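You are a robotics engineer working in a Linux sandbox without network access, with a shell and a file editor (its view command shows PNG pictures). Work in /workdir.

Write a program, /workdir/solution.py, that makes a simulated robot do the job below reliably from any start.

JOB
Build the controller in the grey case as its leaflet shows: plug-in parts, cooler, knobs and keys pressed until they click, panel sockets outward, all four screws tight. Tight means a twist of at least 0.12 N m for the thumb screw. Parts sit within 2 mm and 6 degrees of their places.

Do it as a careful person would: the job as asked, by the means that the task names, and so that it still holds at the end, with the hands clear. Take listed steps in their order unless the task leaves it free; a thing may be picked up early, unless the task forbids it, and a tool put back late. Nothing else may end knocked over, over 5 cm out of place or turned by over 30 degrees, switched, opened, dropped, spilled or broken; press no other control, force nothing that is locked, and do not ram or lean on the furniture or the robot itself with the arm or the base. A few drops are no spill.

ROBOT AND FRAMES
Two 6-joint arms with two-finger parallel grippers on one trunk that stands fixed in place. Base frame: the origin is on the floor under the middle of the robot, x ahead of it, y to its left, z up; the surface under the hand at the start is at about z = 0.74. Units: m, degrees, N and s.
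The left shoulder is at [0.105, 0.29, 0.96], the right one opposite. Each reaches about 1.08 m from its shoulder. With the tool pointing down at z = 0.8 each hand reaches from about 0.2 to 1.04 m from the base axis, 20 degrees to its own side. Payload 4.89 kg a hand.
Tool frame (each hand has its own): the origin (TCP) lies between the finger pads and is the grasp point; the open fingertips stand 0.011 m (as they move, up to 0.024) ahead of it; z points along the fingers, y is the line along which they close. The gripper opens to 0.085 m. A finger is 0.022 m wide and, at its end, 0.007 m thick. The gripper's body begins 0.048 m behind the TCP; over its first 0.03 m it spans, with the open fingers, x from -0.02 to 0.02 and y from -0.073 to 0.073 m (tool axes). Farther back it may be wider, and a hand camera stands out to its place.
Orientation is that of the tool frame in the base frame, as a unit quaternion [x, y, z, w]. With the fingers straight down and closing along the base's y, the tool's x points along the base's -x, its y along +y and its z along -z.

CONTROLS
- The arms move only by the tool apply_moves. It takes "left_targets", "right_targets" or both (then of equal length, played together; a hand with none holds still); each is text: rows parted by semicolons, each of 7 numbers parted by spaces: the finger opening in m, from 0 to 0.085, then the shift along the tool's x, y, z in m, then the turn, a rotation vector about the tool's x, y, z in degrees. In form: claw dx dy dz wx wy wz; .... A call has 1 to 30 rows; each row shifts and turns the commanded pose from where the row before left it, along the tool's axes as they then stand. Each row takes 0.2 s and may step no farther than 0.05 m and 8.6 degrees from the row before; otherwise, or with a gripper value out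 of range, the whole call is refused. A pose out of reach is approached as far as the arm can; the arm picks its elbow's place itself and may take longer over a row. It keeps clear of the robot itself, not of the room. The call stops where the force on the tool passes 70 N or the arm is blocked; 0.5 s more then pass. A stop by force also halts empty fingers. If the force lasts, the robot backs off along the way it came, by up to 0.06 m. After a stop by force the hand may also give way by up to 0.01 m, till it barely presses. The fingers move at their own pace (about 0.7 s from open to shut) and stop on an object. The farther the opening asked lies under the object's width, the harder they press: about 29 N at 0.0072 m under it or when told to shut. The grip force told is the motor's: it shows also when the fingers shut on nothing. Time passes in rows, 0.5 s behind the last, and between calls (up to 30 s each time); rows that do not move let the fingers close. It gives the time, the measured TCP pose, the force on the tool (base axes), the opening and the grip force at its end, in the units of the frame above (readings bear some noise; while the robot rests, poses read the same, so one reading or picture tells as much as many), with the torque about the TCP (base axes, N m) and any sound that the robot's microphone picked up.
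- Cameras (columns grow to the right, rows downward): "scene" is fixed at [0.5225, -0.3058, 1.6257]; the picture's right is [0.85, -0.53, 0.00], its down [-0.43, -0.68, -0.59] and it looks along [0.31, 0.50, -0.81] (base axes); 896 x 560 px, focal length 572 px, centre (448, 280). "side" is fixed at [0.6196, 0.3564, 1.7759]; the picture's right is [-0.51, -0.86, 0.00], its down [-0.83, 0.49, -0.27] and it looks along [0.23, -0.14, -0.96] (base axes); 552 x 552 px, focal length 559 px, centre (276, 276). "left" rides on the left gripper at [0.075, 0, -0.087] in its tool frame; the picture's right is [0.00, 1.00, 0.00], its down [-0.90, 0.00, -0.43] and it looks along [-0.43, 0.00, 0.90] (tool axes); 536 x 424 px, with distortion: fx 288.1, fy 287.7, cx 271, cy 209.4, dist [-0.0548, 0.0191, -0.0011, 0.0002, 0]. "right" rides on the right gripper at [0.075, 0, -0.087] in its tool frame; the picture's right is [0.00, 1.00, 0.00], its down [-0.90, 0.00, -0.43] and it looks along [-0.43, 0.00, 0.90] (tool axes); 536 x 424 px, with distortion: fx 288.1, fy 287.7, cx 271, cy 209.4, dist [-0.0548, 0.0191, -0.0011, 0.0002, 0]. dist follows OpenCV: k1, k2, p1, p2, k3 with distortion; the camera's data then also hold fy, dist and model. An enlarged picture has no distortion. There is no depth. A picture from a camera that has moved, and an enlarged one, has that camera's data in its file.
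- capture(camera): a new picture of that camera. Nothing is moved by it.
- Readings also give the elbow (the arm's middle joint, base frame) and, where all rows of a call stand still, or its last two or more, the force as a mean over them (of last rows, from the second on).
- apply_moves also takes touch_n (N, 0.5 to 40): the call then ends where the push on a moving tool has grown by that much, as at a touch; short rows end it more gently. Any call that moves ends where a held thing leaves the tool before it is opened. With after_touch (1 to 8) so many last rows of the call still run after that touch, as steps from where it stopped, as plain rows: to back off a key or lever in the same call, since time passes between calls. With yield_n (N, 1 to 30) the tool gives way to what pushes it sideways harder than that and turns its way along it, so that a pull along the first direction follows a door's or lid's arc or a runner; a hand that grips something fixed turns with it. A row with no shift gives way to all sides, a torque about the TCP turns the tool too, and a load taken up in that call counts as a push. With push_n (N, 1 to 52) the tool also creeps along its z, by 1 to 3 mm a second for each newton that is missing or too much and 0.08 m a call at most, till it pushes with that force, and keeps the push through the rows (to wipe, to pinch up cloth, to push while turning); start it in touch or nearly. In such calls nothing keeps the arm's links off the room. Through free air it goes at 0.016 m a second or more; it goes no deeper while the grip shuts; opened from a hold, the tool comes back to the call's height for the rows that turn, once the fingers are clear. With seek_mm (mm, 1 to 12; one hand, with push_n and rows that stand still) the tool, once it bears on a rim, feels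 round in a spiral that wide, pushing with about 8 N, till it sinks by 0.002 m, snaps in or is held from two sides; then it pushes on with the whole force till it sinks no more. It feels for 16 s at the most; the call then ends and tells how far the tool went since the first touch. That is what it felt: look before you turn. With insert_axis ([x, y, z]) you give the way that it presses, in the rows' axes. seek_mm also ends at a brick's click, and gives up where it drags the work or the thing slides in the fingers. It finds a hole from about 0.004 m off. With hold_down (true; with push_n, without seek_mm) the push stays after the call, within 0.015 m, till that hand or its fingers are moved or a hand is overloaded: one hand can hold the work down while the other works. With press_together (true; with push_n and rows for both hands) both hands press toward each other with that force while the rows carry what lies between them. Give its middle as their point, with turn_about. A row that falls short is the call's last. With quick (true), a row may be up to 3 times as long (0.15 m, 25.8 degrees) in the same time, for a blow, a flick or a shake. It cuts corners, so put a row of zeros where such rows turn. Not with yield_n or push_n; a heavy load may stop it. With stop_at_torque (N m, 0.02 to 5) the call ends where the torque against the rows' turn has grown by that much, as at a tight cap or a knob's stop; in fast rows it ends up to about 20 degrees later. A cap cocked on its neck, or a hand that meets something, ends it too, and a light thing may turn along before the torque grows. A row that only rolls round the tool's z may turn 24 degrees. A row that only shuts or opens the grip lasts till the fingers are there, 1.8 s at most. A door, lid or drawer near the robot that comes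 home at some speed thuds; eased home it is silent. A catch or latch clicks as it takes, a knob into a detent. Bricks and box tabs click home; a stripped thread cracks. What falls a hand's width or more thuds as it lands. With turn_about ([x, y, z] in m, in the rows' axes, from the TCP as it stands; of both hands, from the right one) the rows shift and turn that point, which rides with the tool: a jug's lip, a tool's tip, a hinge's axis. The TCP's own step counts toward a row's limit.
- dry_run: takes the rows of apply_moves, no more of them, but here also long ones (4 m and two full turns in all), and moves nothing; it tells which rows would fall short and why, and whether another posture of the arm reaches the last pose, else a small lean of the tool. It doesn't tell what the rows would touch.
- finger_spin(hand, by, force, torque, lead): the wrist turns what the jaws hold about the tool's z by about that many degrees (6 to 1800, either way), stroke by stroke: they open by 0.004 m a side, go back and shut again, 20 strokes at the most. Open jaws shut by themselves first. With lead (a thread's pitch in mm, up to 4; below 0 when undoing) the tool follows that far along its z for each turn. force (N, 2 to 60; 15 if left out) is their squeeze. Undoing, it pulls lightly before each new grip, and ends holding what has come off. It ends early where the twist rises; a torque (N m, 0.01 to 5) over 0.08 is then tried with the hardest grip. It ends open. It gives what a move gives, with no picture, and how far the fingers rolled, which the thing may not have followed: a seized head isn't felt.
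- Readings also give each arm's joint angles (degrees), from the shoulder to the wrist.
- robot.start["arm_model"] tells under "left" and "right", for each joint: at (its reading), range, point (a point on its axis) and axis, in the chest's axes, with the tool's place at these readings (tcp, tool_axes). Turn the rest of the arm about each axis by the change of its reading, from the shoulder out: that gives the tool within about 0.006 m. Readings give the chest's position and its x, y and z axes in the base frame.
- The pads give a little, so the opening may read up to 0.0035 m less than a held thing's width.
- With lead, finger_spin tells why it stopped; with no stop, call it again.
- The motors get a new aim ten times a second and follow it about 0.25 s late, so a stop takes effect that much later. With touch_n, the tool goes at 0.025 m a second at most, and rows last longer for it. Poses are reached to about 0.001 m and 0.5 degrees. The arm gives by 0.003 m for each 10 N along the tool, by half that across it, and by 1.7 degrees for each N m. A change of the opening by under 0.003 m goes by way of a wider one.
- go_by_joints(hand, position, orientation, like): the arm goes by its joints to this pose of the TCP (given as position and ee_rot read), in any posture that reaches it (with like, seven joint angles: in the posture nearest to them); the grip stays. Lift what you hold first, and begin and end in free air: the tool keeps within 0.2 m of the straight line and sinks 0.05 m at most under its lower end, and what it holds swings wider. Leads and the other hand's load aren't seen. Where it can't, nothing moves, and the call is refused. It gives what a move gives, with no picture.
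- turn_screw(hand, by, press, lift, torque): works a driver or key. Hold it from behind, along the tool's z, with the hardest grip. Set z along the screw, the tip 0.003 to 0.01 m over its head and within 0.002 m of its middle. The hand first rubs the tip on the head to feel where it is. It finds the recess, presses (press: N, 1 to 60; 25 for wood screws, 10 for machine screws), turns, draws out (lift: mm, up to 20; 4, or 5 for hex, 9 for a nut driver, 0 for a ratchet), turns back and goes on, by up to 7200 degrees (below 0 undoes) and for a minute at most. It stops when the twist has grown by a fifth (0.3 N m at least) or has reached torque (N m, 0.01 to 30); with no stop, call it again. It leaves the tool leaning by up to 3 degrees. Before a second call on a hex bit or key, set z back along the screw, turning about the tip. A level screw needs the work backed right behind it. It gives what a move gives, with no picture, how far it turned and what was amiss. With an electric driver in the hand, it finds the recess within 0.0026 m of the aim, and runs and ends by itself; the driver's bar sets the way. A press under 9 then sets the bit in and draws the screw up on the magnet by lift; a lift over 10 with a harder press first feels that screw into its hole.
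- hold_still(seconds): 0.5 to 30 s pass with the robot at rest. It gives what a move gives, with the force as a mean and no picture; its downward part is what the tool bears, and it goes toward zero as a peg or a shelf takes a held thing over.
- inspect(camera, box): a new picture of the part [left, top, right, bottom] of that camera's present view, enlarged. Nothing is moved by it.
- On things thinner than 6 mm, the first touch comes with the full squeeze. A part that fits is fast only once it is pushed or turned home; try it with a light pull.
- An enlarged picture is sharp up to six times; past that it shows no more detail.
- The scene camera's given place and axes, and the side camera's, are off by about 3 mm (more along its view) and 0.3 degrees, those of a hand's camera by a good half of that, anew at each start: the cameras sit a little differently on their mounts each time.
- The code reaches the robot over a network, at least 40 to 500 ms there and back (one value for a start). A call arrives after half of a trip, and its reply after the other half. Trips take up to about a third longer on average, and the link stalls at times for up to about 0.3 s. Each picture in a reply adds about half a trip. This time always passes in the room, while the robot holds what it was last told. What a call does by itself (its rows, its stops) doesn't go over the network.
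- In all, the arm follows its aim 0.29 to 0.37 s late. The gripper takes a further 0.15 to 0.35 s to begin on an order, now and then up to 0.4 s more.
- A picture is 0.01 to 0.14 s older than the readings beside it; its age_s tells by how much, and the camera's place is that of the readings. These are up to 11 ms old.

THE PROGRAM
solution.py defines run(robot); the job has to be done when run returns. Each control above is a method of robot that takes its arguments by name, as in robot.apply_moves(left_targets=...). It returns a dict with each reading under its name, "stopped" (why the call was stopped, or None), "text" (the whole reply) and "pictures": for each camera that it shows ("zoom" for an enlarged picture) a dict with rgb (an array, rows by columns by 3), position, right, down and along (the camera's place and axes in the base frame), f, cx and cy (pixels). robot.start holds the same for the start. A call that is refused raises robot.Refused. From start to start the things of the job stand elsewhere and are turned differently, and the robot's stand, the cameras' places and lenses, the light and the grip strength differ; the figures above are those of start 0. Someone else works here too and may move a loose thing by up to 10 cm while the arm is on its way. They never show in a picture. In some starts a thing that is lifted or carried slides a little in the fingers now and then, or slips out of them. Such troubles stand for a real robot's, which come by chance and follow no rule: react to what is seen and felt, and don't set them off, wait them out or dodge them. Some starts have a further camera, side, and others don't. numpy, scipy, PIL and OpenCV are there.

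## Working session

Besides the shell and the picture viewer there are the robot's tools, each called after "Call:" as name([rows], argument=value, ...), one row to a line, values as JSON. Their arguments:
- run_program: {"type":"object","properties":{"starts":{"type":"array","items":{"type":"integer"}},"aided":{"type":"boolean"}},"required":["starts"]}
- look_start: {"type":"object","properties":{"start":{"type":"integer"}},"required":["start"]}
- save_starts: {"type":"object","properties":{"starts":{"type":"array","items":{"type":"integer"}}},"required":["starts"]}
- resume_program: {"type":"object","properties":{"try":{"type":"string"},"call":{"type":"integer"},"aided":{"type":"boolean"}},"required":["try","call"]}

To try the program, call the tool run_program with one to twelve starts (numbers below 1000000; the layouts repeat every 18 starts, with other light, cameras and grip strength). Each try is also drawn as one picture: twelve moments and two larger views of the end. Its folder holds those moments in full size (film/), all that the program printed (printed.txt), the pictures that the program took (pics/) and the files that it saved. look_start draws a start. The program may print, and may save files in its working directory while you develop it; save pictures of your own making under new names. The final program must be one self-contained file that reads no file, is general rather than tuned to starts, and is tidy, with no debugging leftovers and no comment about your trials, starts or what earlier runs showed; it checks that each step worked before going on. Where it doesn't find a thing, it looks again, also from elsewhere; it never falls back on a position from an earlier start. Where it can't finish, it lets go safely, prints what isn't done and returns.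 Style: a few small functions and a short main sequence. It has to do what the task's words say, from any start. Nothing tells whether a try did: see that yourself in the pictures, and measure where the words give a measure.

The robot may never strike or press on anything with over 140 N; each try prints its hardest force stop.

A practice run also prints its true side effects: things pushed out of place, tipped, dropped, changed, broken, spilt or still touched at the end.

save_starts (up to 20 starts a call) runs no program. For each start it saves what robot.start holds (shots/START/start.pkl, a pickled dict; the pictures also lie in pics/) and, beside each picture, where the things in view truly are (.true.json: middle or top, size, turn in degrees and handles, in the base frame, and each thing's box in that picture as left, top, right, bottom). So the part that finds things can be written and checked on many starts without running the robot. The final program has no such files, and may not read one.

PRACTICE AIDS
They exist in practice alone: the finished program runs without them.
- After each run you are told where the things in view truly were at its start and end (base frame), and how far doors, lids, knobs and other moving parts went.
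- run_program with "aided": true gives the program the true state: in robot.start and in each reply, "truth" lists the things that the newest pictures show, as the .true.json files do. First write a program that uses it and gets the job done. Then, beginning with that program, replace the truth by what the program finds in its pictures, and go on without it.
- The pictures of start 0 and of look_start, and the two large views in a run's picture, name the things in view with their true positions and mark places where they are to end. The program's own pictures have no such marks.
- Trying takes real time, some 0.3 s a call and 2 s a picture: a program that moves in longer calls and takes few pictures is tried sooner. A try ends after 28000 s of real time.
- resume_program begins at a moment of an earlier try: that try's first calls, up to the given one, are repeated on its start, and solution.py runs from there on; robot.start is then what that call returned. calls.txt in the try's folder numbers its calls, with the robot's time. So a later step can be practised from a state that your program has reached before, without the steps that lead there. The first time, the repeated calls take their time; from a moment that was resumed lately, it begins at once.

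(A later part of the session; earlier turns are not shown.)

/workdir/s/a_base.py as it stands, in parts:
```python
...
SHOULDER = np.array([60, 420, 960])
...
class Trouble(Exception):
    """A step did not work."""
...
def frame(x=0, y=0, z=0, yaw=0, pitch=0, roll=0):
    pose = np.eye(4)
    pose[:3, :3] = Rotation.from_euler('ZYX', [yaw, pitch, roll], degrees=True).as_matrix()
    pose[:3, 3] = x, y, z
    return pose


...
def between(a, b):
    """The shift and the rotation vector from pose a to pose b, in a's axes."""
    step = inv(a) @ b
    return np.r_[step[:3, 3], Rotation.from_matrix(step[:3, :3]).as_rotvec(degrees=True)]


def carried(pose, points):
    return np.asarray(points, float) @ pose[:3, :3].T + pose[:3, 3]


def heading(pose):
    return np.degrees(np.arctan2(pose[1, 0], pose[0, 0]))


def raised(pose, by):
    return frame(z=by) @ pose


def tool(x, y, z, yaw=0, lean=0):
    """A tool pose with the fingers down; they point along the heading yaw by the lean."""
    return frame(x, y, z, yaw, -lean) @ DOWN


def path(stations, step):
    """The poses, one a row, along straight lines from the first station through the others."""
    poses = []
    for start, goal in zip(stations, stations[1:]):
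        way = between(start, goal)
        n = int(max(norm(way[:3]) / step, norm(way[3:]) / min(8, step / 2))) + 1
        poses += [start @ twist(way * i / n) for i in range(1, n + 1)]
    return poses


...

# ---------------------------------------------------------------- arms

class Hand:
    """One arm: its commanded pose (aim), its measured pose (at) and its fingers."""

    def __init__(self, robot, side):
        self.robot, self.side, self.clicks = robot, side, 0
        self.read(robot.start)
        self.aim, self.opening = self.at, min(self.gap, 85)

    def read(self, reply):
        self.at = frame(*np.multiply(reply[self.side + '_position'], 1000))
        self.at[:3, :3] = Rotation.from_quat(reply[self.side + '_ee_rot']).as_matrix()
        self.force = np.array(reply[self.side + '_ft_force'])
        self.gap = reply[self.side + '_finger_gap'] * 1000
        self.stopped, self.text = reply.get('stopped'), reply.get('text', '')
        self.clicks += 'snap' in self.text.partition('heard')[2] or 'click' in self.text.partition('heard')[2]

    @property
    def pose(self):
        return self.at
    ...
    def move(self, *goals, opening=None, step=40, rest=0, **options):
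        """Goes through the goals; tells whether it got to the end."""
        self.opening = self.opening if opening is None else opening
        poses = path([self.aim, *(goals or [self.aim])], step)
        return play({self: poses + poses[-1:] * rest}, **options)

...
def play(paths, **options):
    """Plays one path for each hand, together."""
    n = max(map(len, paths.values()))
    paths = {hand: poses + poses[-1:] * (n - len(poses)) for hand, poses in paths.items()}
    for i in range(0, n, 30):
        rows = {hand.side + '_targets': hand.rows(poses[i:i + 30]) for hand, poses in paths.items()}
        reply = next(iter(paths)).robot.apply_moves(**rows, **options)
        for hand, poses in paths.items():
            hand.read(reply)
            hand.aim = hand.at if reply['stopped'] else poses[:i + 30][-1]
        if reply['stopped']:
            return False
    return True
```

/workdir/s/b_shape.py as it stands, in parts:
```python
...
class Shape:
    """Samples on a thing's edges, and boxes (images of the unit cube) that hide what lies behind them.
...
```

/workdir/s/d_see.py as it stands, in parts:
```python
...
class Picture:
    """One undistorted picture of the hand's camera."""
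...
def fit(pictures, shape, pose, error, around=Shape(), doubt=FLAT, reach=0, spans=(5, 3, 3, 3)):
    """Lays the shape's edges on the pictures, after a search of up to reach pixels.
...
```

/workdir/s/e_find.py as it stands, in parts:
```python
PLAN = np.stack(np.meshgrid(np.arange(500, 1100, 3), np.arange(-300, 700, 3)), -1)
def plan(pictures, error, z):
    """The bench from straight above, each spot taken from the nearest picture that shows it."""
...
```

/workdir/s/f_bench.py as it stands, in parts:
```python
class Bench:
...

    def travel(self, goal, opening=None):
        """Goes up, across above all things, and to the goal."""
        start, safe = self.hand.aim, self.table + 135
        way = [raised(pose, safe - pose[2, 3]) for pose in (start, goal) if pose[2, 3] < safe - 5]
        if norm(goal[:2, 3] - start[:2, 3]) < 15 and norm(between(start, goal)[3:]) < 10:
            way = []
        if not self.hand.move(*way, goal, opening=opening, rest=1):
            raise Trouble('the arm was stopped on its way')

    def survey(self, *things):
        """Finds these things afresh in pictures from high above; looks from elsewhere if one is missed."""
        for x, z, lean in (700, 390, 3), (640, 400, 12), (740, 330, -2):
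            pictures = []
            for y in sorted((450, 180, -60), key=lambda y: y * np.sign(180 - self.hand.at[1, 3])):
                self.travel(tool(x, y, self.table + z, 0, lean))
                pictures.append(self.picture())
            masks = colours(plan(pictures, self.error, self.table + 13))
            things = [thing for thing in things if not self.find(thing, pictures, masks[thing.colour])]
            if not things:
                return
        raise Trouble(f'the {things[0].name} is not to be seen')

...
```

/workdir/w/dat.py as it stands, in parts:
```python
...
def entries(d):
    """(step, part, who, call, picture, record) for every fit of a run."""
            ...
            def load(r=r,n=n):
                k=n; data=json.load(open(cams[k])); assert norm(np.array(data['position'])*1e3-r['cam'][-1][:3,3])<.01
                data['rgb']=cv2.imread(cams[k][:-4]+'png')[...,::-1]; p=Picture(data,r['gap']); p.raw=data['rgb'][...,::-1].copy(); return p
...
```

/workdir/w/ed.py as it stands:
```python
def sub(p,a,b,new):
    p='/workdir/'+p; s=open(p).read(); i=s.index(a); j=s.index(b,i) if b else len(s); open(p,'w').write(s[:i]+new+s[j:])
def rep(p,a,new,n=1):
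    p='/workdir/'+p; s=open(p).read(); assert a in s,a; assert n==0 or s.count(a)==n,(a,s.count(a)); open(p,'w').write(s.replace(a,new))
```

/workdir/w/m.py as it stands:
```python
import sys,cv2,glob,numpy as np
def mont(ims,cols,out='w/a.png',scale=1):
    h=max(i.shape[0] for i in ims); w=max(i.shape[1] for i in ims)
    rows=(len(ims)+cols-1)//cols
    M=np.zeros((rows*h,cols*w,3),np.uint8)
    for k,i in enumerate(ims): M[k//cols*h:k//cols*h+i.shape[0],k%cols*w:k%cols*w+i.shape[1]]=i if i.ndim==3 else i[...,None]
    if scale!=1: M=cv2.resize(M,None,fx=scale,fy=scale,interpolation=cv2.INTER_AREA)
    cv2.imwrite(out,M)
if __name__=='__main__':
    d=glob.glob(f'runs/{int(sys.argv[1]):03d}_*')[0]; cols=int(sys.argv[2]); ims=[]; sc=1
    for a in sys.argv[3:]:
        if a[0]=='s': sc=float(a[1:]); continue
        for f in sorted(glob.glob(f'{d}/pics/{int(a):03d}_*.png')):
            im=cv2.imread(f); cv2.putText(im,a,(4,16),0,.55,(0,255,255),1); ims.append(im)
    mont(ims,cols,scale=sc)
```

```bash
cd /workdir && for s in 36 37 38 39 41 44 47 51; do echo "$s: $(grep -c 'out of reach' runs/020_start$s/log.txt) first: $(grep -m1 'out of reach' runs/020_start$s/log.txt | cut -c1-12) trouble: $(grep -m1 'TROUBLE' runs/020_start$s/log.txt | cut -c1-12)"; done; W=250 w/lg 020_start41 156 204 | grep -v 'DATA truth\|\] e \[' | tail -48; grep -h 'out of reach' runs/020_*/log.txt | sed -E 's/.*out of reach, //; s/[0-9.]+ (m|degrees)/N/g; s/row [0-9]+/row/g; s/stops so far.*//' | sort | uniq -c | sort -rn | head
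```

```text
36: 7 first: [134 210s]   trouble: [138 217s] T
37: 33 first: [129 219s]   trouble: [198 320s] T
38: 34 first: [195 289s]   trouble: [226 317s] T
39: 15 first: [123 201s]   trouble: [127 208s] T
41: 4 first: [158 294s]   trouble: [203 377s] T
44: 13 first: [184 279s]   trouble: [247 374s] T
47: 45 first: [129 256s]   trouble: [156 313s] T
51: 46 first: [138 232s]   trouble: [142 239s] T
[159 294s] DATA over before red card | 425
[160 297s] . 9 [581.1 430.1 935. ] f [0.3 0.3 0.3] g 85.1/0
[161 297s] DATA over before red card | 125
[161 297s] == fetch red card
[162 299s] . 14 [592.2 429.1 927.9] f [0.4 -0.3 0.3] g 15.1/0 left hand out of reach, approached as far as the arm can: row 1 (row 1: joint 6 at its end (1 is at the shoulder); short by 0.023 m and 5.0 degrees)
[163 299s] fit look [0. 0. 0. 0. 0. -0.] 0.00 
[164 302s] . 11 [656.5 453.5 1045.3] f [0.2 -0.6 0. ] g 15.1/0 left hand out of reach, approached as far as the arm can: row 4 (row 4: joint 6 at its end (1 is at the shoulder); short by 0.01 m and 1.0 degrees)
[166 305s] . 8 [598.9 718.1 1038. ] f [-0.8 0.6 0.5] g 15.1/0
[168 308s] . 8 [547.9 952.7 1030.4] f [0. -0.7 0.4] g 15.1/0
[169 308s] fit find [-14.05 -1.11 0. 0. 0. -4.38] 0.15 
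[169 308s] fit find [-3.84 6.18 0. 0. 0. 1.67] 0.20 
[169 308s] fit find [6.18 13.86 0. 0. 0. -6.14] 0.15 
[170 314s] . 14 [712.6 468. 1059.1] f [-0.6 0. 0.2] g 15.1/0
[172 317s] . 8 [656.9 730.7 1052.8] f [0.2 0.5 -0.6] g 15.1/0
[174 320s] . 8 [606.4 964.9 1046.1] f [-0.3 0. -0.6] g 15.1/0
[175 320s] fit find [8.18 -4.13 0. 0. 0. -5.36] 0.17 
[175 320s] fit find [-8.97 5.53 0. 0. 0. -5.67] 0.23 
[175 320s] fit find [-1.08 1.16 0. 0. 0. 1.04] 0.98 
[176 327s] . 19 [443.9 399.2 736.7] f [-0.6 -0.3 -0.3] g 15.1/0
[177 327s] fit look [0. -0. 0. 0. 0. 0.] 0.00 
[178 331s] . 11 [656. 453.8 1043.5] f [-0.2 0.3 -0.5] g 15.1/0
[180 334s] . 8 [597.6 719.2 1038.4] f [-0.7 0.1 -0.4] g 15.1/0
[182 337s] . 7 [547. 952.1 1031.8] f [-0.8 0. -1.1] g 15.1/0
[183 337s] fit find [-11.22 -1. 0. 0. 0. -4.26] 0.15 
[183 337s] fit find [-5.76 8.25 0. 0. 0. 9.71] 0.18 
[183 337s] fit find [11.39 13.13 0. 0. 0. -9.35] 0.16 
[184 342s] . 14 [712.3 468.7 1059.3] f [0.3 -0.1 -0.8] g 15.1/0
[186 346s] . 8 [655.5 731.8 1052.7] f [-0.6 0.3 0.4] g 15.1/0
[188 348s] . 7 [605.2 967.6 1046.3] f [0.1 0. 0.5] g 15.1/0
[189 348s] fit find [8.29 -3.77 0. 0. 0. -5.45] 0.19 
[189 348s] fit find [-4.09 -14.24 0. 0. 0. 5.46] 0.19 
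[189 348s] fit find [-1.04 1.12 0. 0. 0. 1. ] 0.97 
[190 355s] . 19 [446. 400.9 735.7] f [0.5 0.1 1.2] g 15.1/0
[191 355s] fit look [0. 0. 0. 0. 0. -0.] 0.00 
[192 359s] . 11 [655.5 455.3 1044.5] f [-1.3 -0.5 0.2] g 15.1/0
[194 362s] . 8 [596.9 719.1 1038.1] f [0.4 -0.1 0.7] g 15.1/0
[196 365s] . 7 [548.9 953.4 1032.2] f [-0.5 -0.5 -0.2] g 15.1/0
[197 365s] fit find [-14.13 -0.32 0. 0. 0. -4.51] 0.15 
[197 365s] fit find [-0.45 6.7 0. 0. 0. 3.71] 0.18 
[197 365s] fit find [13.11 12.81 0. 0. 0. -8.81] 0.17 
[198 371s] . 14 [712.6 468.7 1058.8] f [-0.1 0.9 0.3] g 15.1/0
[200 374s] . 8 [654.9 732.8 1052.4] f [0.4 0.5 0.6] g 15.1/0
[202 377s] . 8 [604.2 967.6 1046.6] f [-0.3 -0.6 1.1] g 15.1/0
[203 377s] fit find [7.19 -6.34 0. 0. 0. -5.24] 0.17 
[203 377s] fit find [-10.78 -13.62 0. 0. 0. -6.34] 0.21 
[203 377s] fit find [-1.1 1.22 0. 0. 0. 1.05] 0.98 
[203 377s] TROUBLE the parts pad is not where it was seen
[204 381s] . 2 [600.7 968. 1096.3] f [0. 0.1 0.1] g 15.1/0
     61 approached as far as the arm can: row (row: joint 6 at its end (1 is at the shoulder); short by N and N) 
     54 approached as far as the arm can: row (row: joint 6 at its end (1 is at the shoulder); short by N and N)
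     47 approached as far as the arm can: row (row: joint 3 at its end (1 is at the shoulder); short by N and N) 
     23 approached as far as the arm can: row (row: joint 3 at its end (1 is at the shoulder); short by N and N)
      5 approached as far as the arm can: row (row: joint 3, 6 at its end (1 is at the shoulder); short by N and N) 
      4 approached as far as the arm can: row (row: joint 3, 6 at its end (1 is at the shoulder); short by N and N)
      3 approached as far as the arm can: row (row: the arm would meet the robot's body; short by N and N) 
```

```bash
cd /workdir && grep -h 'out of reach' runs/019_*/log.txt runs/018_*/log.txt | sed -E 's/ +/ /g' | cut -c1-220 | head -20; python3 - <<'E'
import pickle,numpy as np
s=pickle.load(open('/workdir/shots/0/start.pkl','rb'))
for side in('left','right'):
    m=s['arm_model'][side]; P=np.array(m['point'])*1e3; A=np.array(m['axis']); n=A[1]
    pl=lambda v:v-n*(v@n)
    print(side,m['range'],np.linalg.norm(pl(P[3]-P[1])),np.linalg.norm(pl(P[4]-P[3])),np.linalg.norm(pl(P[6]-P[4])),(P[6]-P[0])@n, P[0], m['at'], A.round(2).tolist())
    W=P[6].copy(); W[2]=P[5][2]; print(W-np.array(m['tcp'])*1e3, np.linalg.norm(pl(W-P[4])))
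print(s.keys())
E
cat > w/v2.py <<'E'
import re,glob,json,cv2,os,sys
sys.path.insert(0,'w')
from m import mont
ims=[]
for d in sorted(glob.glob('w/keep/020/*')):
    files=sorted(glob.glob(d+'/pics/*_zoom.png'),key=lambda f:int(os.path.basename(f).split('_')[0]))
    cams=dict(zip([int(l.split()[0]) for l in open(d+'/calls.txt') if 'inspect' in l],files))
    for l in open(d+'/log.txt'):
        m=re.match(r'\[(\d+) \d+s\] DATA close (.*) \| (\S+)',l)
        if m and m[3] in('-100',) :
            im=cv2.imread(cams[int(m[1])]); cv2.putText(im,d[-2:]+' '+m[2],(4,22),0,.8,(0,255,255),2); ims.append(im)
print(len(ims)); mont(ims,6,'w/a.png',.55)
E
python3 w/v2.py
```

```text
left [[-170.0, 170.0], [-95.0, 112.0], [0.0, 0.0], [2.0, 164.0], [-66.0, 273.0], [-170.0, 170.0], [-175.0, 175.0]] 425.01697481943 392.05409030866514 141.37988383273003 -133.97021999999998 [ 60. 420.   0.] [-19.23, 4.16, 0.0, 102.19, 106.35, 90.0, -19.24] [[0.0, 0.0, -1.0], [-0.33, 0.94, 0.0], [0.0, 0.0, 0.0], [-0.33, 0.94, 0.0], [0.33, -0.94, 0.0], [0.94, 0.33, -0.0], [0.0, 0.0, 1.0]]
[  0.   0. 242.] 99.94134055813058
right [[-170.0, 170.0], [-95.0, 112.0], [0.0, 0.0], [2.0, 164.0], [-66.0, 273.0], [-170.0, 170.0], [-175.0, 175.0]] 424.9834712821264 392.0376116650075 141.49762396036252 134.00699999999995 [  60. -420.    0.] [19.78, 26.88, 0.0, 79.63, 106.49, 89.99, 19.78] [[0.0, 0.0, 1.0], [-0.34, 0.94, 0.0], [0.0, 0.0, 0.0], [-0.34, 0.94, 0.0], [0.34, -0.94, 0.0], [-0.94, -0.34, 0.0], [-0.0, 0.0, -1.0]]
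[1.000e-01 0.000e+00 2.421e+02] 100.00783762499897
dict_keys(['stopped', 'text', 'time', 'left_position', 'left_ee_rot', 'left_ft_force', 'left_torque', 'left_finger_gap', 'left_grasp_force', 'left_joint angles', 'left_elbow', 'right_position', 'right_ee_rot', 'right_ft_force', 'right_torque', 'right_finger_gap', 'right_grasp_force', 'right_joint angles', 'right_elbow', 'chest position', 'chest axes', 'pictures', 'arm_model'])
27
```

View /workdir/w/a.png

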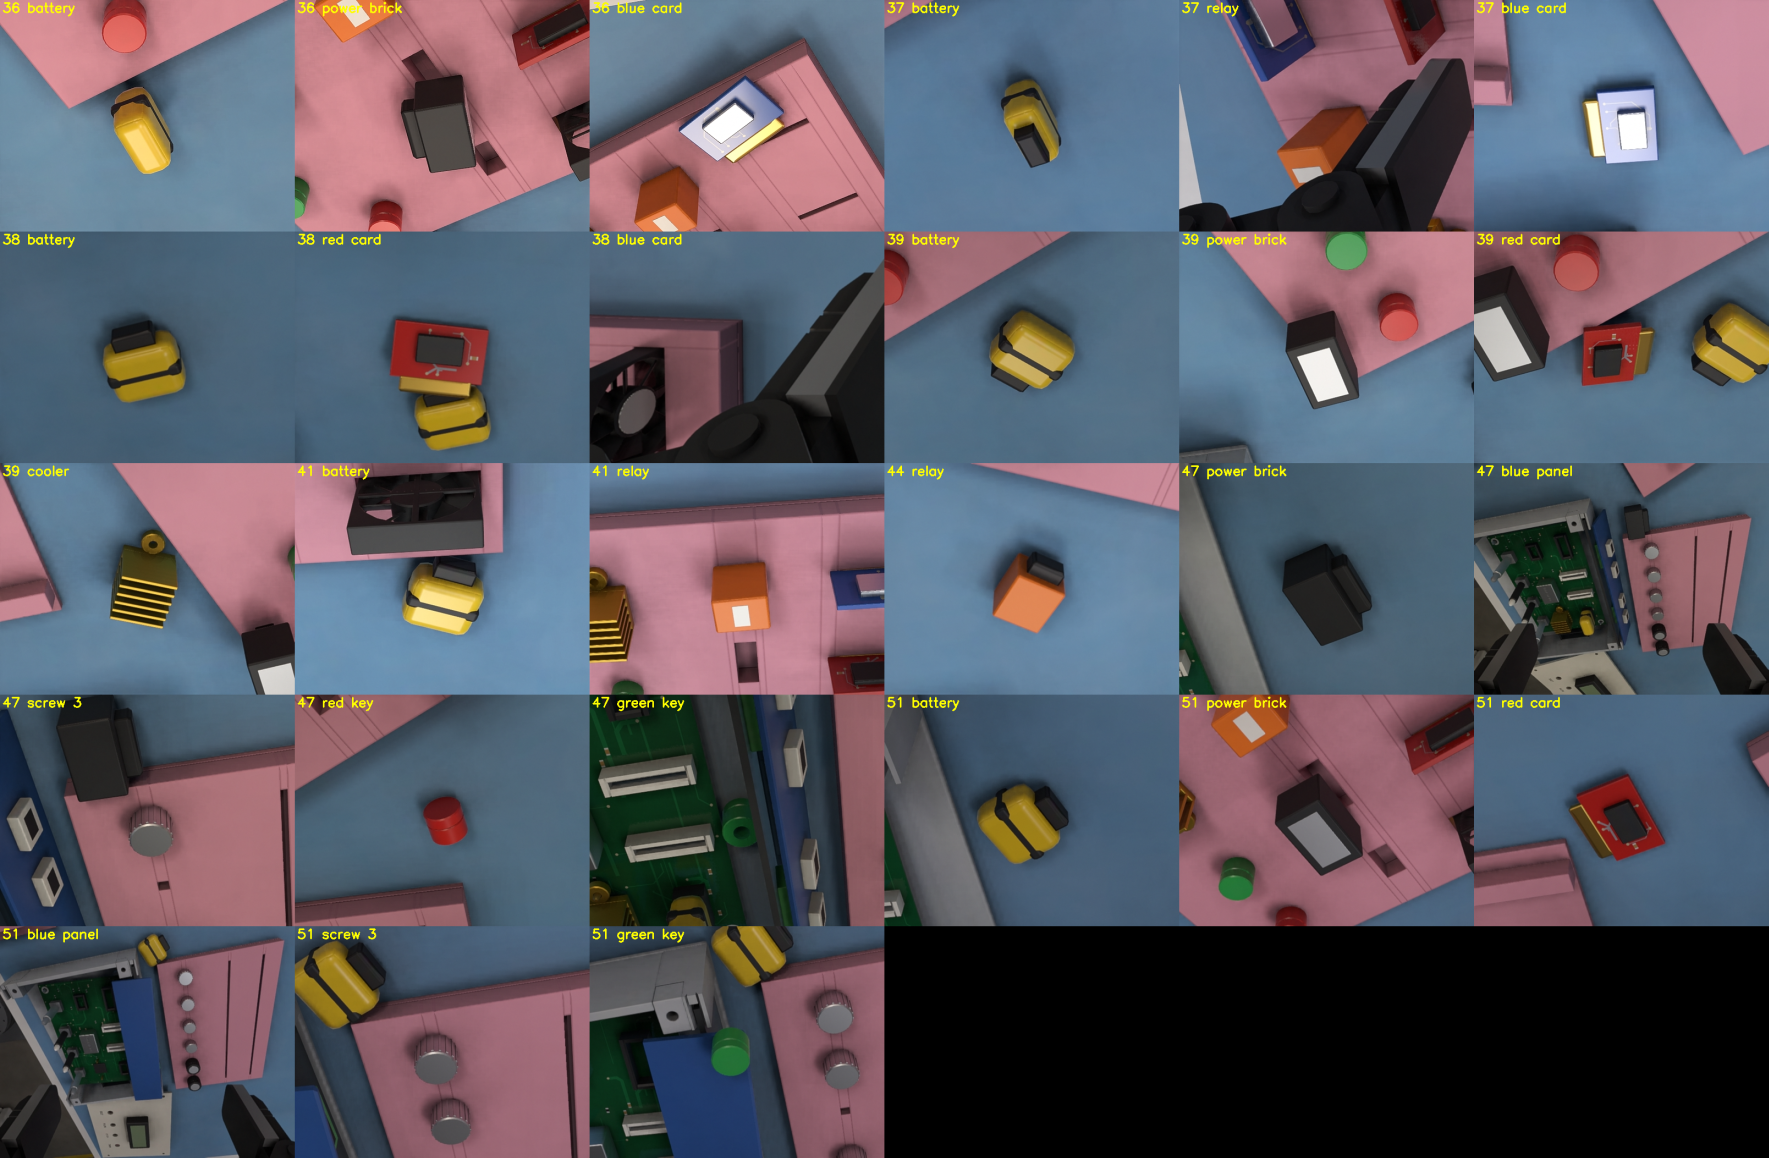

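```bash
cd /workdir && cat > w/v3.py <<'E'
from dat import *
import collections
out=[]
for d in sorted(glob.glob('w/keep/019/*'))+sorted(glob.glob('w/keep/018/*')):
    E=collections.defaultdict(list)
    try:
        for step,part,who,n,load,r in entries(d):
            if who=='in_hand': E[part].append((load,r,n))
    except Exception as e: print(d,e)
    row=[]
    for part,l in E.items():
        if len(l)<2: continue
        res=[]
        for load,r,n in l[:2]:
            p=load(); r0=l[0][1]; S=Shape(r0['edges'],r0['boxes'])
            pose,_,sh=fit([p],S,p.tool,r['error'],doubt=[2,.5,2,.5,3,.5],spans=(14,10,7,5,3,3))
            res.append((inv(p.tool)@pose,sh,p))
        dlt=between(res[0][0],res[1][0])
        if norm(dlt[:3])>.7 or norm(dlt[3:])>1.2 or res[0][1]-res[1][1]>.2:
            print(d[-6:],part,dlt,'%.2f %.2f'%(res[0][1],res[1][1]))
            a,b=res[0][2].raw,res[1][2].raw; cv2.putText(a,d[-2:]+' '+part,(4,22),0,.8,(0,255,255),2); out.append((norm(dlt[:3]),a,b))
        row.append(part)
    print(d,len(row))
out.sort(key=lambda x:-x[0])
mont([i for o in out[:9] for i in o[1:]],6,'w/a.png',.55)
E
python3 w/v3.py; python3 -c "
import pickle,glob
s=pickle.load(open(sorted(glob.glob('w/keep/020/47/drop*'))[-1],'rb')); print({t['name'] for t in s['T1']}); print([t for t in s['T1'] if 'knob' in t['name'] or 'dial' in t['name']][:2])"
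```

```text
019/19 relay [-1.29  0.05  1.34  0.04  1.25  0.28] 0.72 0.66
019/19 red card [ 1.68  0.01 -3.47  0.01  3.4   0.04] 0.95 0.93
w/keep/019/19 5
019/21 relay [ 1.26  0.01 -0.8  -0.27 -1.62  0.1 ] 0.87 0.72
019/21 blue card [ 1.71  0.11 -3.16  0.36  3.   -0.08] 0.79 0.95
019/21 fan [-0.64 -0.05 -1.14 -0.08  0.52  0.05] 0.59 0.35
w/keep/019/21 7
019/23 board [ 0.19 -0.02  2.46  0.07 -0.27 -0.28] 0.96 0.94
019/23 battery [ 1.92  0.01 -0.9  -0.21 -4.33  0.2 ] 1.00 0.21
019/23 power brick [-0.06  0.01  1.94 -0.02  0.16 -0.05] 0.83 0.87
019/23 fan [ 0.49 -0.21 -0.71 -0.45  0.68 -0.31] 0.68 0.80
w/keep/019/23 9
019/25 red card [ 0.52  0.04  0.15  0.12 -1.63 -0.14] 0.88 0.77
019/25 fan [-0.29  0.12  0.53 -0.25 -1.35 -0.05] 0.65 0.86
019/25 black panel [-0.02  0.09  0.8  -0.01 -1.63 -0.24] 0.89 0.85
w/keep/019/25 11
019/26 battery [-0.59 -0.    0.14  0.04  1.98 -0.07] 0.89 1.00
019/26 relay [-1.81  0.    1.61  0.13  2.16 -0.12] 0.64 0.74
019/26 fan [ 0.73 -0.16 -0.41 -0.25 -1.12 -0.3 ] 0.56 0.82
019/26 screw 3 [-0.72  0.04  1.25 -0.15 -0.64 -0.01] 0.85 0.92
019/26 screw 4 [-0.65  0.02  1.13 -0.17 -0.39  0.  ] 0.81 0.92
w/keep/019/26 15
019/27 relay [-1.03  0.02  0.92 -0.17  1.25  0.07] 0.64 0.78
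w/keep/019/27 9
019/28 battery [ 1.07  0.28 -1.7  -0.05 -0.05  0.03] 0.97 0.86
019/28 relay [-0.84  0.01  0.73 -0.09  1.36  0.16] 0.72 0.80
019/28 fan [ 0.57  0.25 -0.7   0.12  0.27  0.12] 0.63 0.91
019/28 cooler [ 0.49  0.53 -2.28 -0.37  0.06  0.07] 0.00 0.33
019/28 screw 2 [-0.72  0.16  1.28 -0.1  -0.18  0.01] 0.64 0.69
w/keep/019/28 15
w/keep/019/29 1
w/keep/019/30 1
019/31 battery [-1.11 -0.   -0.55  0.12  6.95 -0.08] 1.00 0.75
019/31 relay [-1.24 -0.05  1.27  0.09  1.3  -0.07] 0.78 0.81
w/keep/019/31 15
019/33 battery [-0.25  0.38 -0.7  -0.03  2.58 -0.12] 0.91 0.95
019/33 power brick [-3.09 -0.04  2.96 -0.25  2.83  0.14] 0.87 0.39
019/33 relay [ 1.11  0.11 -0.69  0.23 -1.31 -0.03] 0.73 0.76
019/33 cooler [ 0.41 -0.04 -0.82 -0.04 -0.09 -0.06] 0.65 0.92
019/33 black panel [-0.02  0.05  0.77 -0.01 -1.77 -0.1 ] 0.92 0.92
w/keep/019/33 9
019/35 battery [ 1.11 -0.19 -1.72 -0.06 -0.2   0.08] 0.97 1.00
019/35 fan [ 0.72 -0.17 -0.89  0.11  0.38  0.16] 0.60 0.92
w/keep/019/35 19
018/20 battery [ 3.13  0.   -2.96 -0.08 -8.43  0.06] 0.75 0.50
018/20 relay [-1.08 -0.01  0.85 -0.22  1.53 -0.01] 0.81 0.74
018/20 red card [ 0.36  0.04  0.03  0.01 -0.98  0.22] 1.00 0.77
018/20 screw 4 [-0.86  0.18  1.29  0.2  -0.53 -0.  ] 0.73 0.85
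w/keep/018/20 19
/018/4 blue card [ 2.07 -0.03 -3.09 -0.46  2.43  0.32] 0.93 0.93
/018/4 fan [ 0.5   0.28 -0.58  0.29  0.3   0.24] 0.66 0.67
/018/4 blue panel [-1.33  0.07  0.09 -0.01 -1.3  -0.1 ] 1.00 0.91
/018/4 left knob [-0.26 -0.   -0.12 -0.01  1.36 -0.  ] 0.92 1.00
/018/4 red key [-2.13  0.21  1.1   0.4   3.85  0.  ] 0.72 0.71
/018/4 green key [-2.04  0.15  0.85  0.19  3.91  0.  ] 0.72 0.69
w/keep/018/4 19
/018/6 fan [-1.4   0.35  0.98  0.57  1.82  0.33] 0.63 0.80
/018/6 cooler [-0.08 -0.02 -0.43 -0.08  2.1  -0.01] 0.58 0.63
/018/6 blue panel [-1.41  0.95 -0.25 -0.21 -1.45  0.8 ] 0.96 0.41
/018/6 green key [-2.04 -0.13  0.88 -0.17  4.1  -0.01] 0.71 0.84
w/keep/018/6 19
{'power brick', 'radio card', 'main board', 'backup battery', 'controller cover', 'input card', 'processor cooler', 'plug-in relay', 'controller case', 'output panel', 'case fan', 'input panel', 'key cap', 'thumb screw'}
[]
```

View /workdir/w/a.png

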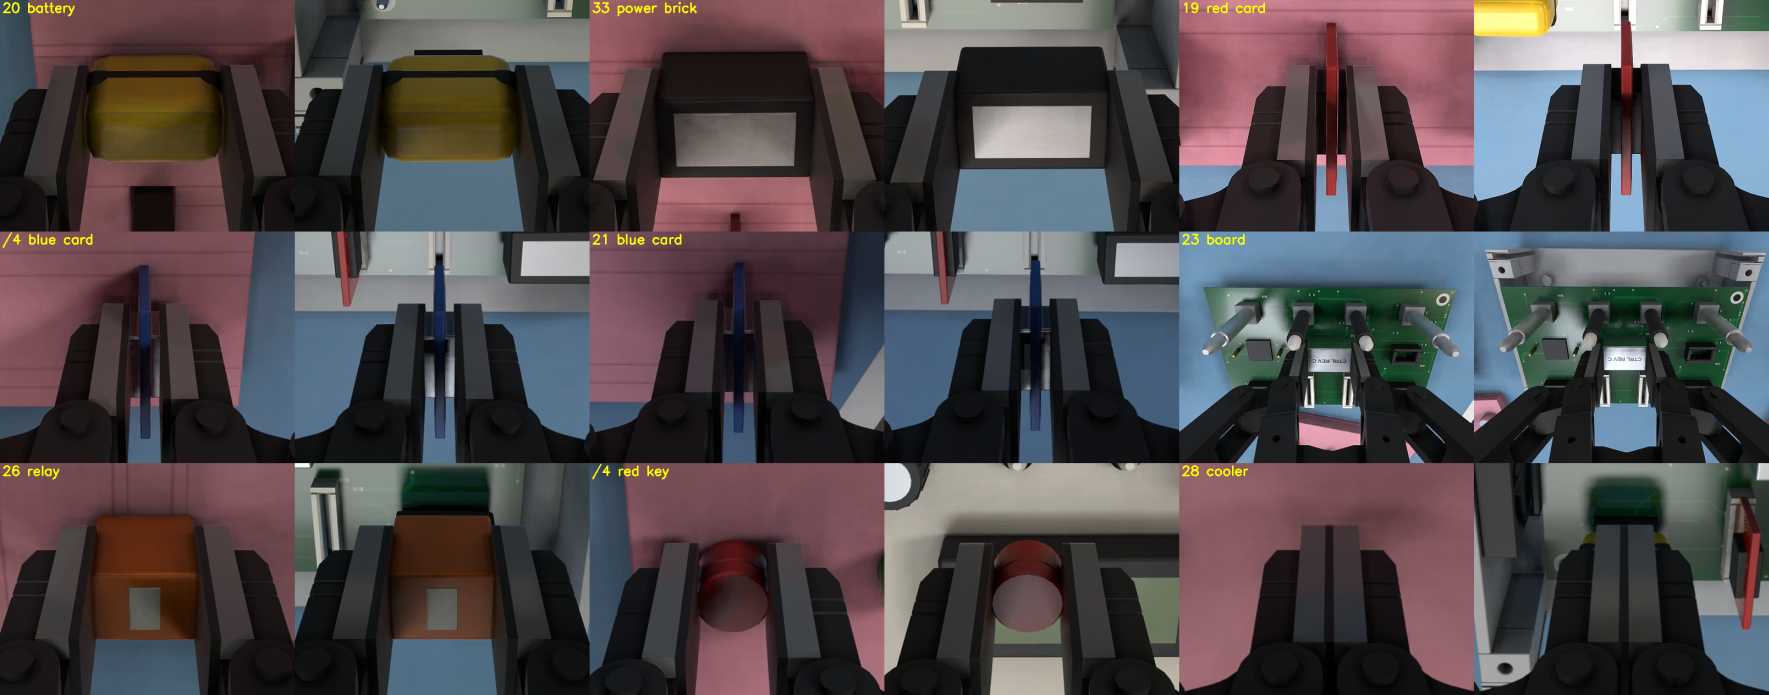

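```bash
cd /workdir && python3 - <<'E'
import sys; sys.path.insert(0,'w')
from ed import *
rep('s/a_base.py','''# ---------------------------------------------------------------- arms

''','''# ---------------------------------------------------------------- arms

def posture(pose):
    """For a pose of the left tool: how far the arm is short of reaching it, the wrist's roll, and the arm's heading."""
    wrist = carried(pose, (0, 0, -242)) - SHOULDER
    turn = np.arctan2(wrist[1], wrist[0]) + np.arcsin(134 / norm(wrist[:2]))
    across = np.array([-np.sin(turn), np.cos(turn), 0])
    link = np.cross(pose[:3, 2], across)
    link /= norm(link)
    roll = np.arctan2(-link @ pose[:3, 1], -link @ pose[:3, 0])
    return norm(wrist + 134 * across - 100 * link) - 812, np.degrees(roll), np.degrees(turn)


def within_reach(pose):
    """The pose, drawn toward the shoulder as far as it must be."""
    way = pose[:2, 3] - SHOULDER[:2]
    return frame(*-1.1 * max(posture(pose)[0], 0) * way / norm(way)) @ pose


''')
rep('s/a_base.py','''        for hand, poses in paths.items():
            hand.read(reply)
            hand.aim = hand.at if reply['stopped'] else poses[:i + 30][-1]
        if reply['stopped']:
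            return False
''','''        cut_short = reply['stopped'] or 'out of reach' in reply['text']
        for hand, poses in paths.items():
            hand.read(reply)
            hand.aim = hand.at if cut_short else poses[:i + 30][-1]
        if cut_short:
            return False
''')
sub('s/f_bench.py','    def travel(','    def survey(','''    def travel(self, goal, opening=None):
        """Goes up, across above all things, and to the goal, without rolling the wrist past its end."""
        hand, safe = self.hand, self.table + 135
        way = [raised(pose, max(0, safe - pose[2, 3])) for pose in (hand.aim, goal)]
        yaws = [sum(posture(pose)[1:]) for pose in way]
        if np.ptp(yaws) > 150:
            way.insert(1, tool(*(way[0] + way[1])[:3, 3] / 2, np.mean(yaws)))
        elif norm(goal[:2, 3] - hand.aim[:2, 3]) < 15 and norm(between(hand.aim, goal)[3:]) < 10:
            way = []
        hand.opening = hand.opening if opening is None else opening
        poses = [within_reach(pose) for pose in path([hand.aim, *way, goal], 40)]
        if not play({hand: poses + poses[-1:]}):
            raise Trouble('the arm was stopped on its way')
        if norm(between(hand.aim, hand.at)[:3]) > 6:
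            hand.aim = hand.at
            hand.move(poses[-1], rest=1)

''')
rep('s/a_base.py','''        way = between(start, goal)
        n = int(max(norm(way[:3]) / step, norm(way[3:]) / min(8, step / 2))) + 1
''','''        way = between(start, goal)
        n = int(np.ceil(max(norm(way[:3]) / step, norm(way[3:]) / min(8, step / 2), 0.01)))
''')
E
cat >> s/e_find.py <<'E'


def changes(before, after):
    """The places at which two plans differ, the plainest first."""
    def excess(a, b):
        return norm(np.maximum(np.maximum(a - cv2.dilate(b, None), cv2.erode(b, None) - a), 0), axis=2)

    change = np.maximum(excess(before, after), excess(after, before)) * before.any(2) * after.any(2)
    change = np.sqrt(np.maximum(change - 8, 0))
    count, labels = cv2.connectedComponents(cv2.dilate(np.uint8(change > 0), None))
    blobs = sorted(range(1, count), key=lambda i: -change[labels == i].sum())
    return [PLAN[(labels == i) & (change > 0)] for i in blobs if change[labels == i].sum() > 12]
E
cat > w/ds.py <<'E'
from off import *
import pickle,re
def scenes(pattern):
    """One record for each practice drop."""
    for d in sorted(glob.glob(pattern)):
        files=sorted(glob.glob(d+'/pics/*_zoom.json'),key=lambda f:int(os.path.basename(f).split('_')[0]))
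        cams=dict(zip([int(l.split()[0]) for l in open(d+'/calls.txt') if 'inspect' in l],files))
        R={}
        for l in open(d+'/log.txt'):
            m=re.match(r'\[(\d+) \d+s\] DATA (\w+) (.*) \| (.*)',l)
            if not m: continue
            n=int(m[1])
            if m[2]=='over':
                when,name=m[3].split(' ',1); R.setdefault(name,dict(name=name,dir=d,id=d[-2:]+' '+name,before=[],after=[],close=[]))[when].append(cams[n])
            if m[2]=='truth': R[m[3]].update(truth=json.loads(m[4]),state=pickle.load(open(f'{d}/drop{n:04d}.pkl','rb')))
            if m[2]=='close': R[m[3]]['close'].append(cams[n])
        yield from (r for r in R.values() if r['close'])
def load(f,gap=85):
    data=json.load(open(f)); data['rgb']=cv2.imread(f[:-4]+'png')[...,::-1]; p=Picture(data,gap); p.raw=data['rgb'][...,::-1].copy(); return p
E
cat > w/v4.py <<'E'
from ds import *
for y in (-150,-90,0,90,170): print(y,posture(tool(880,430,875,y)),posture(tool(583,460,1031,y)))
ims=[]
for r in scenes(sys.argv[1]):
    B,A=[[load(f) for f in r[k]] for k in('before','after')]
    if any(abs(p.tool[2,3]-1130)>10 for p in A+B): continue
    e=r['state']['error']; b,a=plan(B,e,753),plan(A,e,753); C=changes(b,a)
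    t=np.array(r['truth']['centre'])*1e3
    print(r['id'],t,[(len(c),int(norm(c.mean(0)-t[:2]))) for c in C])
    im=np.uint8(a[...,::-1]).copy()
    for c in C:
        lo,hi=(c.min(0)-(500,-300))//3,(c.max(0)-(500,-300))//3; cv2.rectangle(im,tuple(map(int,lo-2)),tuple(map(int,hi+2)),(0,255,255),1)
    ims.append(im[40:])
mont(ims[:16],8,'w/a.png',1.2)
E
python3 w/v4.py 'w/keep/020/*'
```

```text
-150 (np.float64(-85.78707475317435), np.float64(-160.10313845391178), np.float64(10.103138453911772)) (np.float64(-298.465633715546), np.float64(-169.17489374342878), np.float64(19.17489374342877))
-90 (np.float64(-85.78707475317435), np.float64(-100.10313845391177), np.float64(10.103138453911772)) (np.float64(-298.465633715546), np.float64(-109.17489374342875), np.float64(19.17489374342877))
0 (np.float64(-85.78707475317435), np.float64(-10.103138453911772), np.float64(10.103138453911772)) (np.float64(-298.465633715546), np.float64(-19.17489374342877), np.float64(19.17489374342877))
90 (np.float64(-85.78707475317435), np.float64(79.89686154608822), np.float64(10.103138453911772)) (np.float64(-298.465633715546), np.float64(70.82510625657122), np.float64(19.17489374342877))
170 (np.float64(-85.78707475317435), np.float64(159.89686154608825), np.float64(10.103138453911772)) (np.float64(-298.465633715546), np.float64(150.82510625657125), np.float64(19.17489374342877))
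36 battery [865. 337. 755.] [(357, 92), (246, 2), (66, 287), (60, 564), (44, 561), (19, 192), (27, 331), (38, 588), (31, 133), (22, 453), (12, 214), (22, 289), (8, 453), (13, 555), (21, 315), (9, 372), (27, 351), (9, 195), (6, 265), (9, 247), (10, 685), (11, 222), (6, 264), (9, 284), (5, 138), (17, 273), (13, 388), (7, 307), (11, 362)]
36 power brick [881. 436. 763.] [(620, 25), (89, 676), (114, 651), (44, 288), (25, 656), (24, 415), (27, 563), (26, 374), (23, 225), (12, 377), (6, 376), (7, 251), (8, 311), (5, 344), (3, 90), (4, 322), (7, 285)]
36 blue card [898. 527. 757.] [(25679, 482), (458, 236), (342, 132), (80, 219), (149, 211), (59, 108), (18, 362), (46, 175), (32, 404), (20, 390), (11, 667), (20, 579), (11, 112), (41, 205), (19, 68), (18, 519), (6, 373), (25, 169), (17, 283), (8, 102)]
37 battery [911. 310. 755.] [(5293, 525), (839, 40), (257, 100), (955, 227), (142, 284), (124, 344), (75, 302), (64, 311), (69, 185), (82, 452), (149, 492), (45, 401), (26, 380), (34, 411), (21, 248), (43, 292), (19, 322), (41, 531), (13, 319), (20, 387), (11, 206), (19, 304), (24, 367), (17, 296), (46, 471), (32, 491), (7, 271), (14, 359), (17, 354), (9, 278), (10, 275), (9, 344), (23, 264), (27, 330), (25, 186)]
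38 battery [843. 251. 747.] [(26602, 255), (254, 128), (100, 167), (47, 127), (33, 169), (58, 363), (16, 198)]
38 red card [842. 279. 748.] [(20194, 280), (254, 159), (116, 456), (111, 364), (235, 399), (27, 159), (21, 123), (15, 140), (11, 218), (49, 338), (33, 334), (10, 161), (12, 184)]
39 battery [895. 346. 747.] [(30630, 283), (778, 58), (266, 117), (81, 419), (72, 281), (51, 353), (53, 220), (66, 223), (27, 172), (14, 252), (29, 180), (19, 458), (11, 151), (17, 493), (12, 140), (6, 415), (5, 256)]
39 power brick [816. 386. 765.] [(21519, 397), (706, 9), (313, 102), (82, 210), (26, 210), (16, 172), (48, 221), (27, 467), (31, 420), (40, 201), (34, 245), (11, 199), (32, 142), (8, 237), (15, 183), (15, 287), (10, 123), (22, 406), (17, 227), (5, 205), (10, 503), (9, 265), (9, 349)]
39 red card [850. 351. 748.] [(44109, 178), (22, 422)]
39 cooler [768. 425. 751.] [(14379, 49), (1679, 489), (2099, 687), (198, 453), (149, 494), (160, 244), (36, 222), (11, 227), (11, 193), (15, 414), (14, 220), (7, 300), (9, 392), (10, 603)]
41 battery [942. 352. 747.] [(47882, 235)]
41 relay [892. 503. 761.] [(25909, 505), (371, 509), (32, 322), (38, 549), (6, 61), (8, 486)]
44 relay [790. 357. 748.] [(31026, 251), (215, 175), (236, 342), (129, 278), (82, 234), (26, 225), (32, 161), (23, 269), (28, 214), (27, 379), (15, 196), (11, 293), (16, 162), (12, 304)]
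47 power brick [803. 208. 750.] [(16391, 232), (318, 208), (555, 194), (23, 79), (23, 83), (19, 261), (28, 330), (17, 301), (16, 367), (17, 121), (10, 101), (17, 238), (25, 297)]
47 blue panel [774. 194. 761.] [(1290, 108), (633, 5), (121, 420), (18, 51), (15, 164), (21, 428), (6, 98), (7, 93), (10, 106)]
47 screw 3 [821. 237. 754.] [(23556, 260), (177, 296), (26, 99), (25, 111), (86, 571), (24, 142), (21, 135), (17, 92), (18, 336), (9, 161), (8, 171)]
47 red key [930. 295. 747.] [(2913, 562), (1520, 429), (1695, 162), (179, 9), (115, 88), (745, 361), (167, 342), (186, 153), (134, 96), (27, 305), (18, 232), (18, 208), (30, 399), (19, 379), (76, 491), (11, 225), (28, 260), (16, 303), (7, 123), (13, 228), (15, 169), (43, 466), (7, 282), (14, 126), (15, 337), (16, 336), (10, 283), (12, 260), (5, 231), (6, 171), (18, 183), (27, 189), (30, 354), (19, 315), (25, 479), (12, 363)]
51 battery [796. 210. 747.] [(29832, 206), (228, 229)]
51 power brick [876. 441. 765.] [(229, 5), (28, 693), (74, 176), (16, 422), (10, 295), (20, 218), (19, 203), (8, 323), (8, 322), (11, 236)]
51 red card [706. 450. 744.] [(14196, 117), (1337, 524), (1180, 741), (347, 660), (356, 317), (159, 579), (76, 711), (45, 666), (176, 409), (50, 523), (54, 571), (51, 481), (54, 590), (55, 417), (41, 506), (20, 387), (59, 196), (13, 296), (29, 544), (33, 449), (31, 588), (34, 417), (22, 378), (27, 719), (15, 187), (15, 177), (15, 337), (11, 296), (36, 589), (14, 640), (11, 572), (13, 647), (10, 508), (12, 670), (17, 552), (8, 265)]
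51 blue panel [755. 165. 787.] [(14970, 223), (470, 314), (60, 243), (29, 140), (46, 141), (79, 394), (26, 179), (23, 336), (12, 295), (11, 73), (8, 159), (15, 204), (8, 200), (5, 105), (17, 440)]
51 green key [775. 254. 797.] [(18284, 85), (3284, 509), (125, 309), (99, 360), (72, 285), (56, 214), (12, 117), (13, 178), (7, 182), (13, 318), (36, 357), (7, 93), (7, 279), (8, 150), (6, 203)]
```

View /workdir/w/a.png

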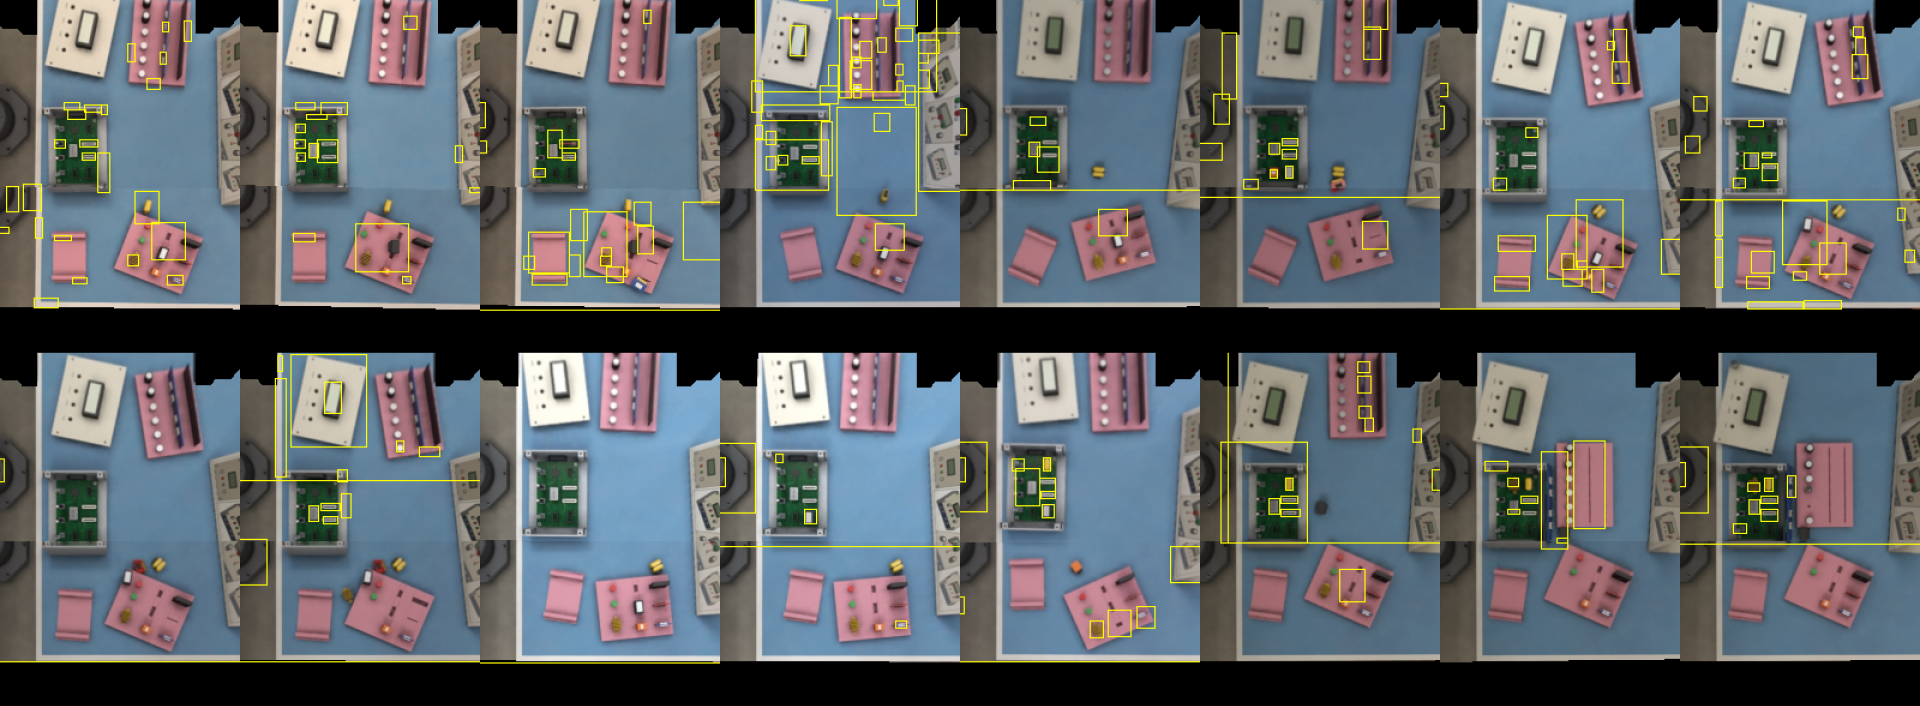

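```bash
cd /workdir && cat > w/v5.py <<'E'
from ds import *
ims=[]
def excess(a, b):
    return norm(np.maximum(np.maximum(a - cv2.dilate(b, None), cv2.erode(b, None) - a), 0), axis=2)
for r in list(scenes(sys.argv[1]))[::2]:
    B,A=[sorted([load(f) for f in r[k]],key=lambda p:p.tool[1,3]) for k in('before','after')]
    if any(abs(p.tool[2,3]-1130)>10 for p in A+B): continue
    e=r['state']['error']
    for pb,pa in zip(B,A):
        b,a=plan([pb],e,753),plan([pa],e,753); ok=cv2.erode(np.uint8(a.any(2)&b.any(2)),None)>0
        g=np.median(a[ok]/(b[ok]+1e-3),0); b=b*np.float32(g)
        ch=np.maximum(excess(a,b),excess(b,a))*ok
        print(r['id'],g,between(pb.tool,pa.tool))
        ims.append(np.uint8(np.clip(ch*8,0,255))[40:])
mont(ims[:16],8,'w/a.png',1.2)
E
python3 w/v5.py 'w/keep/020/*' | head -16
```

```text
36 battery [1.02 1.02 1.02] [-1.18 -1.91 -0.22 -0.26  0.2   0.53]
36 battery [1.02 1.02 1.02] [-0.6  -3.69 -5.22 -0.26  0.2   0.58]
36 blue card [0.94 0.94 0.94] [ 3.55  2.69 -0.96  0.11 -0.36 -0.05]
36 blue card [1.04 1.04 1.04] [ 0.26 -4.26 -0.37  0.07 -0.36 -0.04]
38 battery [1.11 1.11 1.11] [ 0.85  0.2  -2.29 -0.08 -0.3   0.16]
38 battery [1. 1. 1.] [ 0.76 -0.15 -3.02 -0.08 -0.09  0.13]
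39 power brick [1.06 1.06 1.06] [ 1.36  0.15  0.55  0.15  0.04 -0.44]
39 power brick [0.97 0.97 0.97] [-0.06 -0.96  0.94  0.17  0.03 -0.47]
39 cooler [0.97 0.97 0.97] [-0.53  0.99  0.36 -0.02  0.05  0.19]
39 cooler [0.92 0.92 0.92] [-1.14 -0.02 -0.64 -0.04  0.04  0.14]
41 relay [1.08 1.08 1.08] [-0.72  1.02  0.04  0.    0.18 -0.24]
41 relay [1. 1. 1.] [-2.33  0.64  0.14 -0.05  0.18 -0.2 ]
47 power brick [1.06 1.06 1.06] [ 0.49  1.22 -0.67  0.17  0.25 -0.29]
47 power brick [0.98 0.98 0.98] [-0.55 -0.15 -0.77  0.29  0.1  -0.22]
47 screw 3 [0.92 0.92 0.92] [-1.29 -0.24 -1.85 -0.08  0.27 -0.1 ]
47 screw 3 [0.99 0.99 0.99] [ 0.1   0.13 -0.4  -0.23 -0.   -0.13]
```

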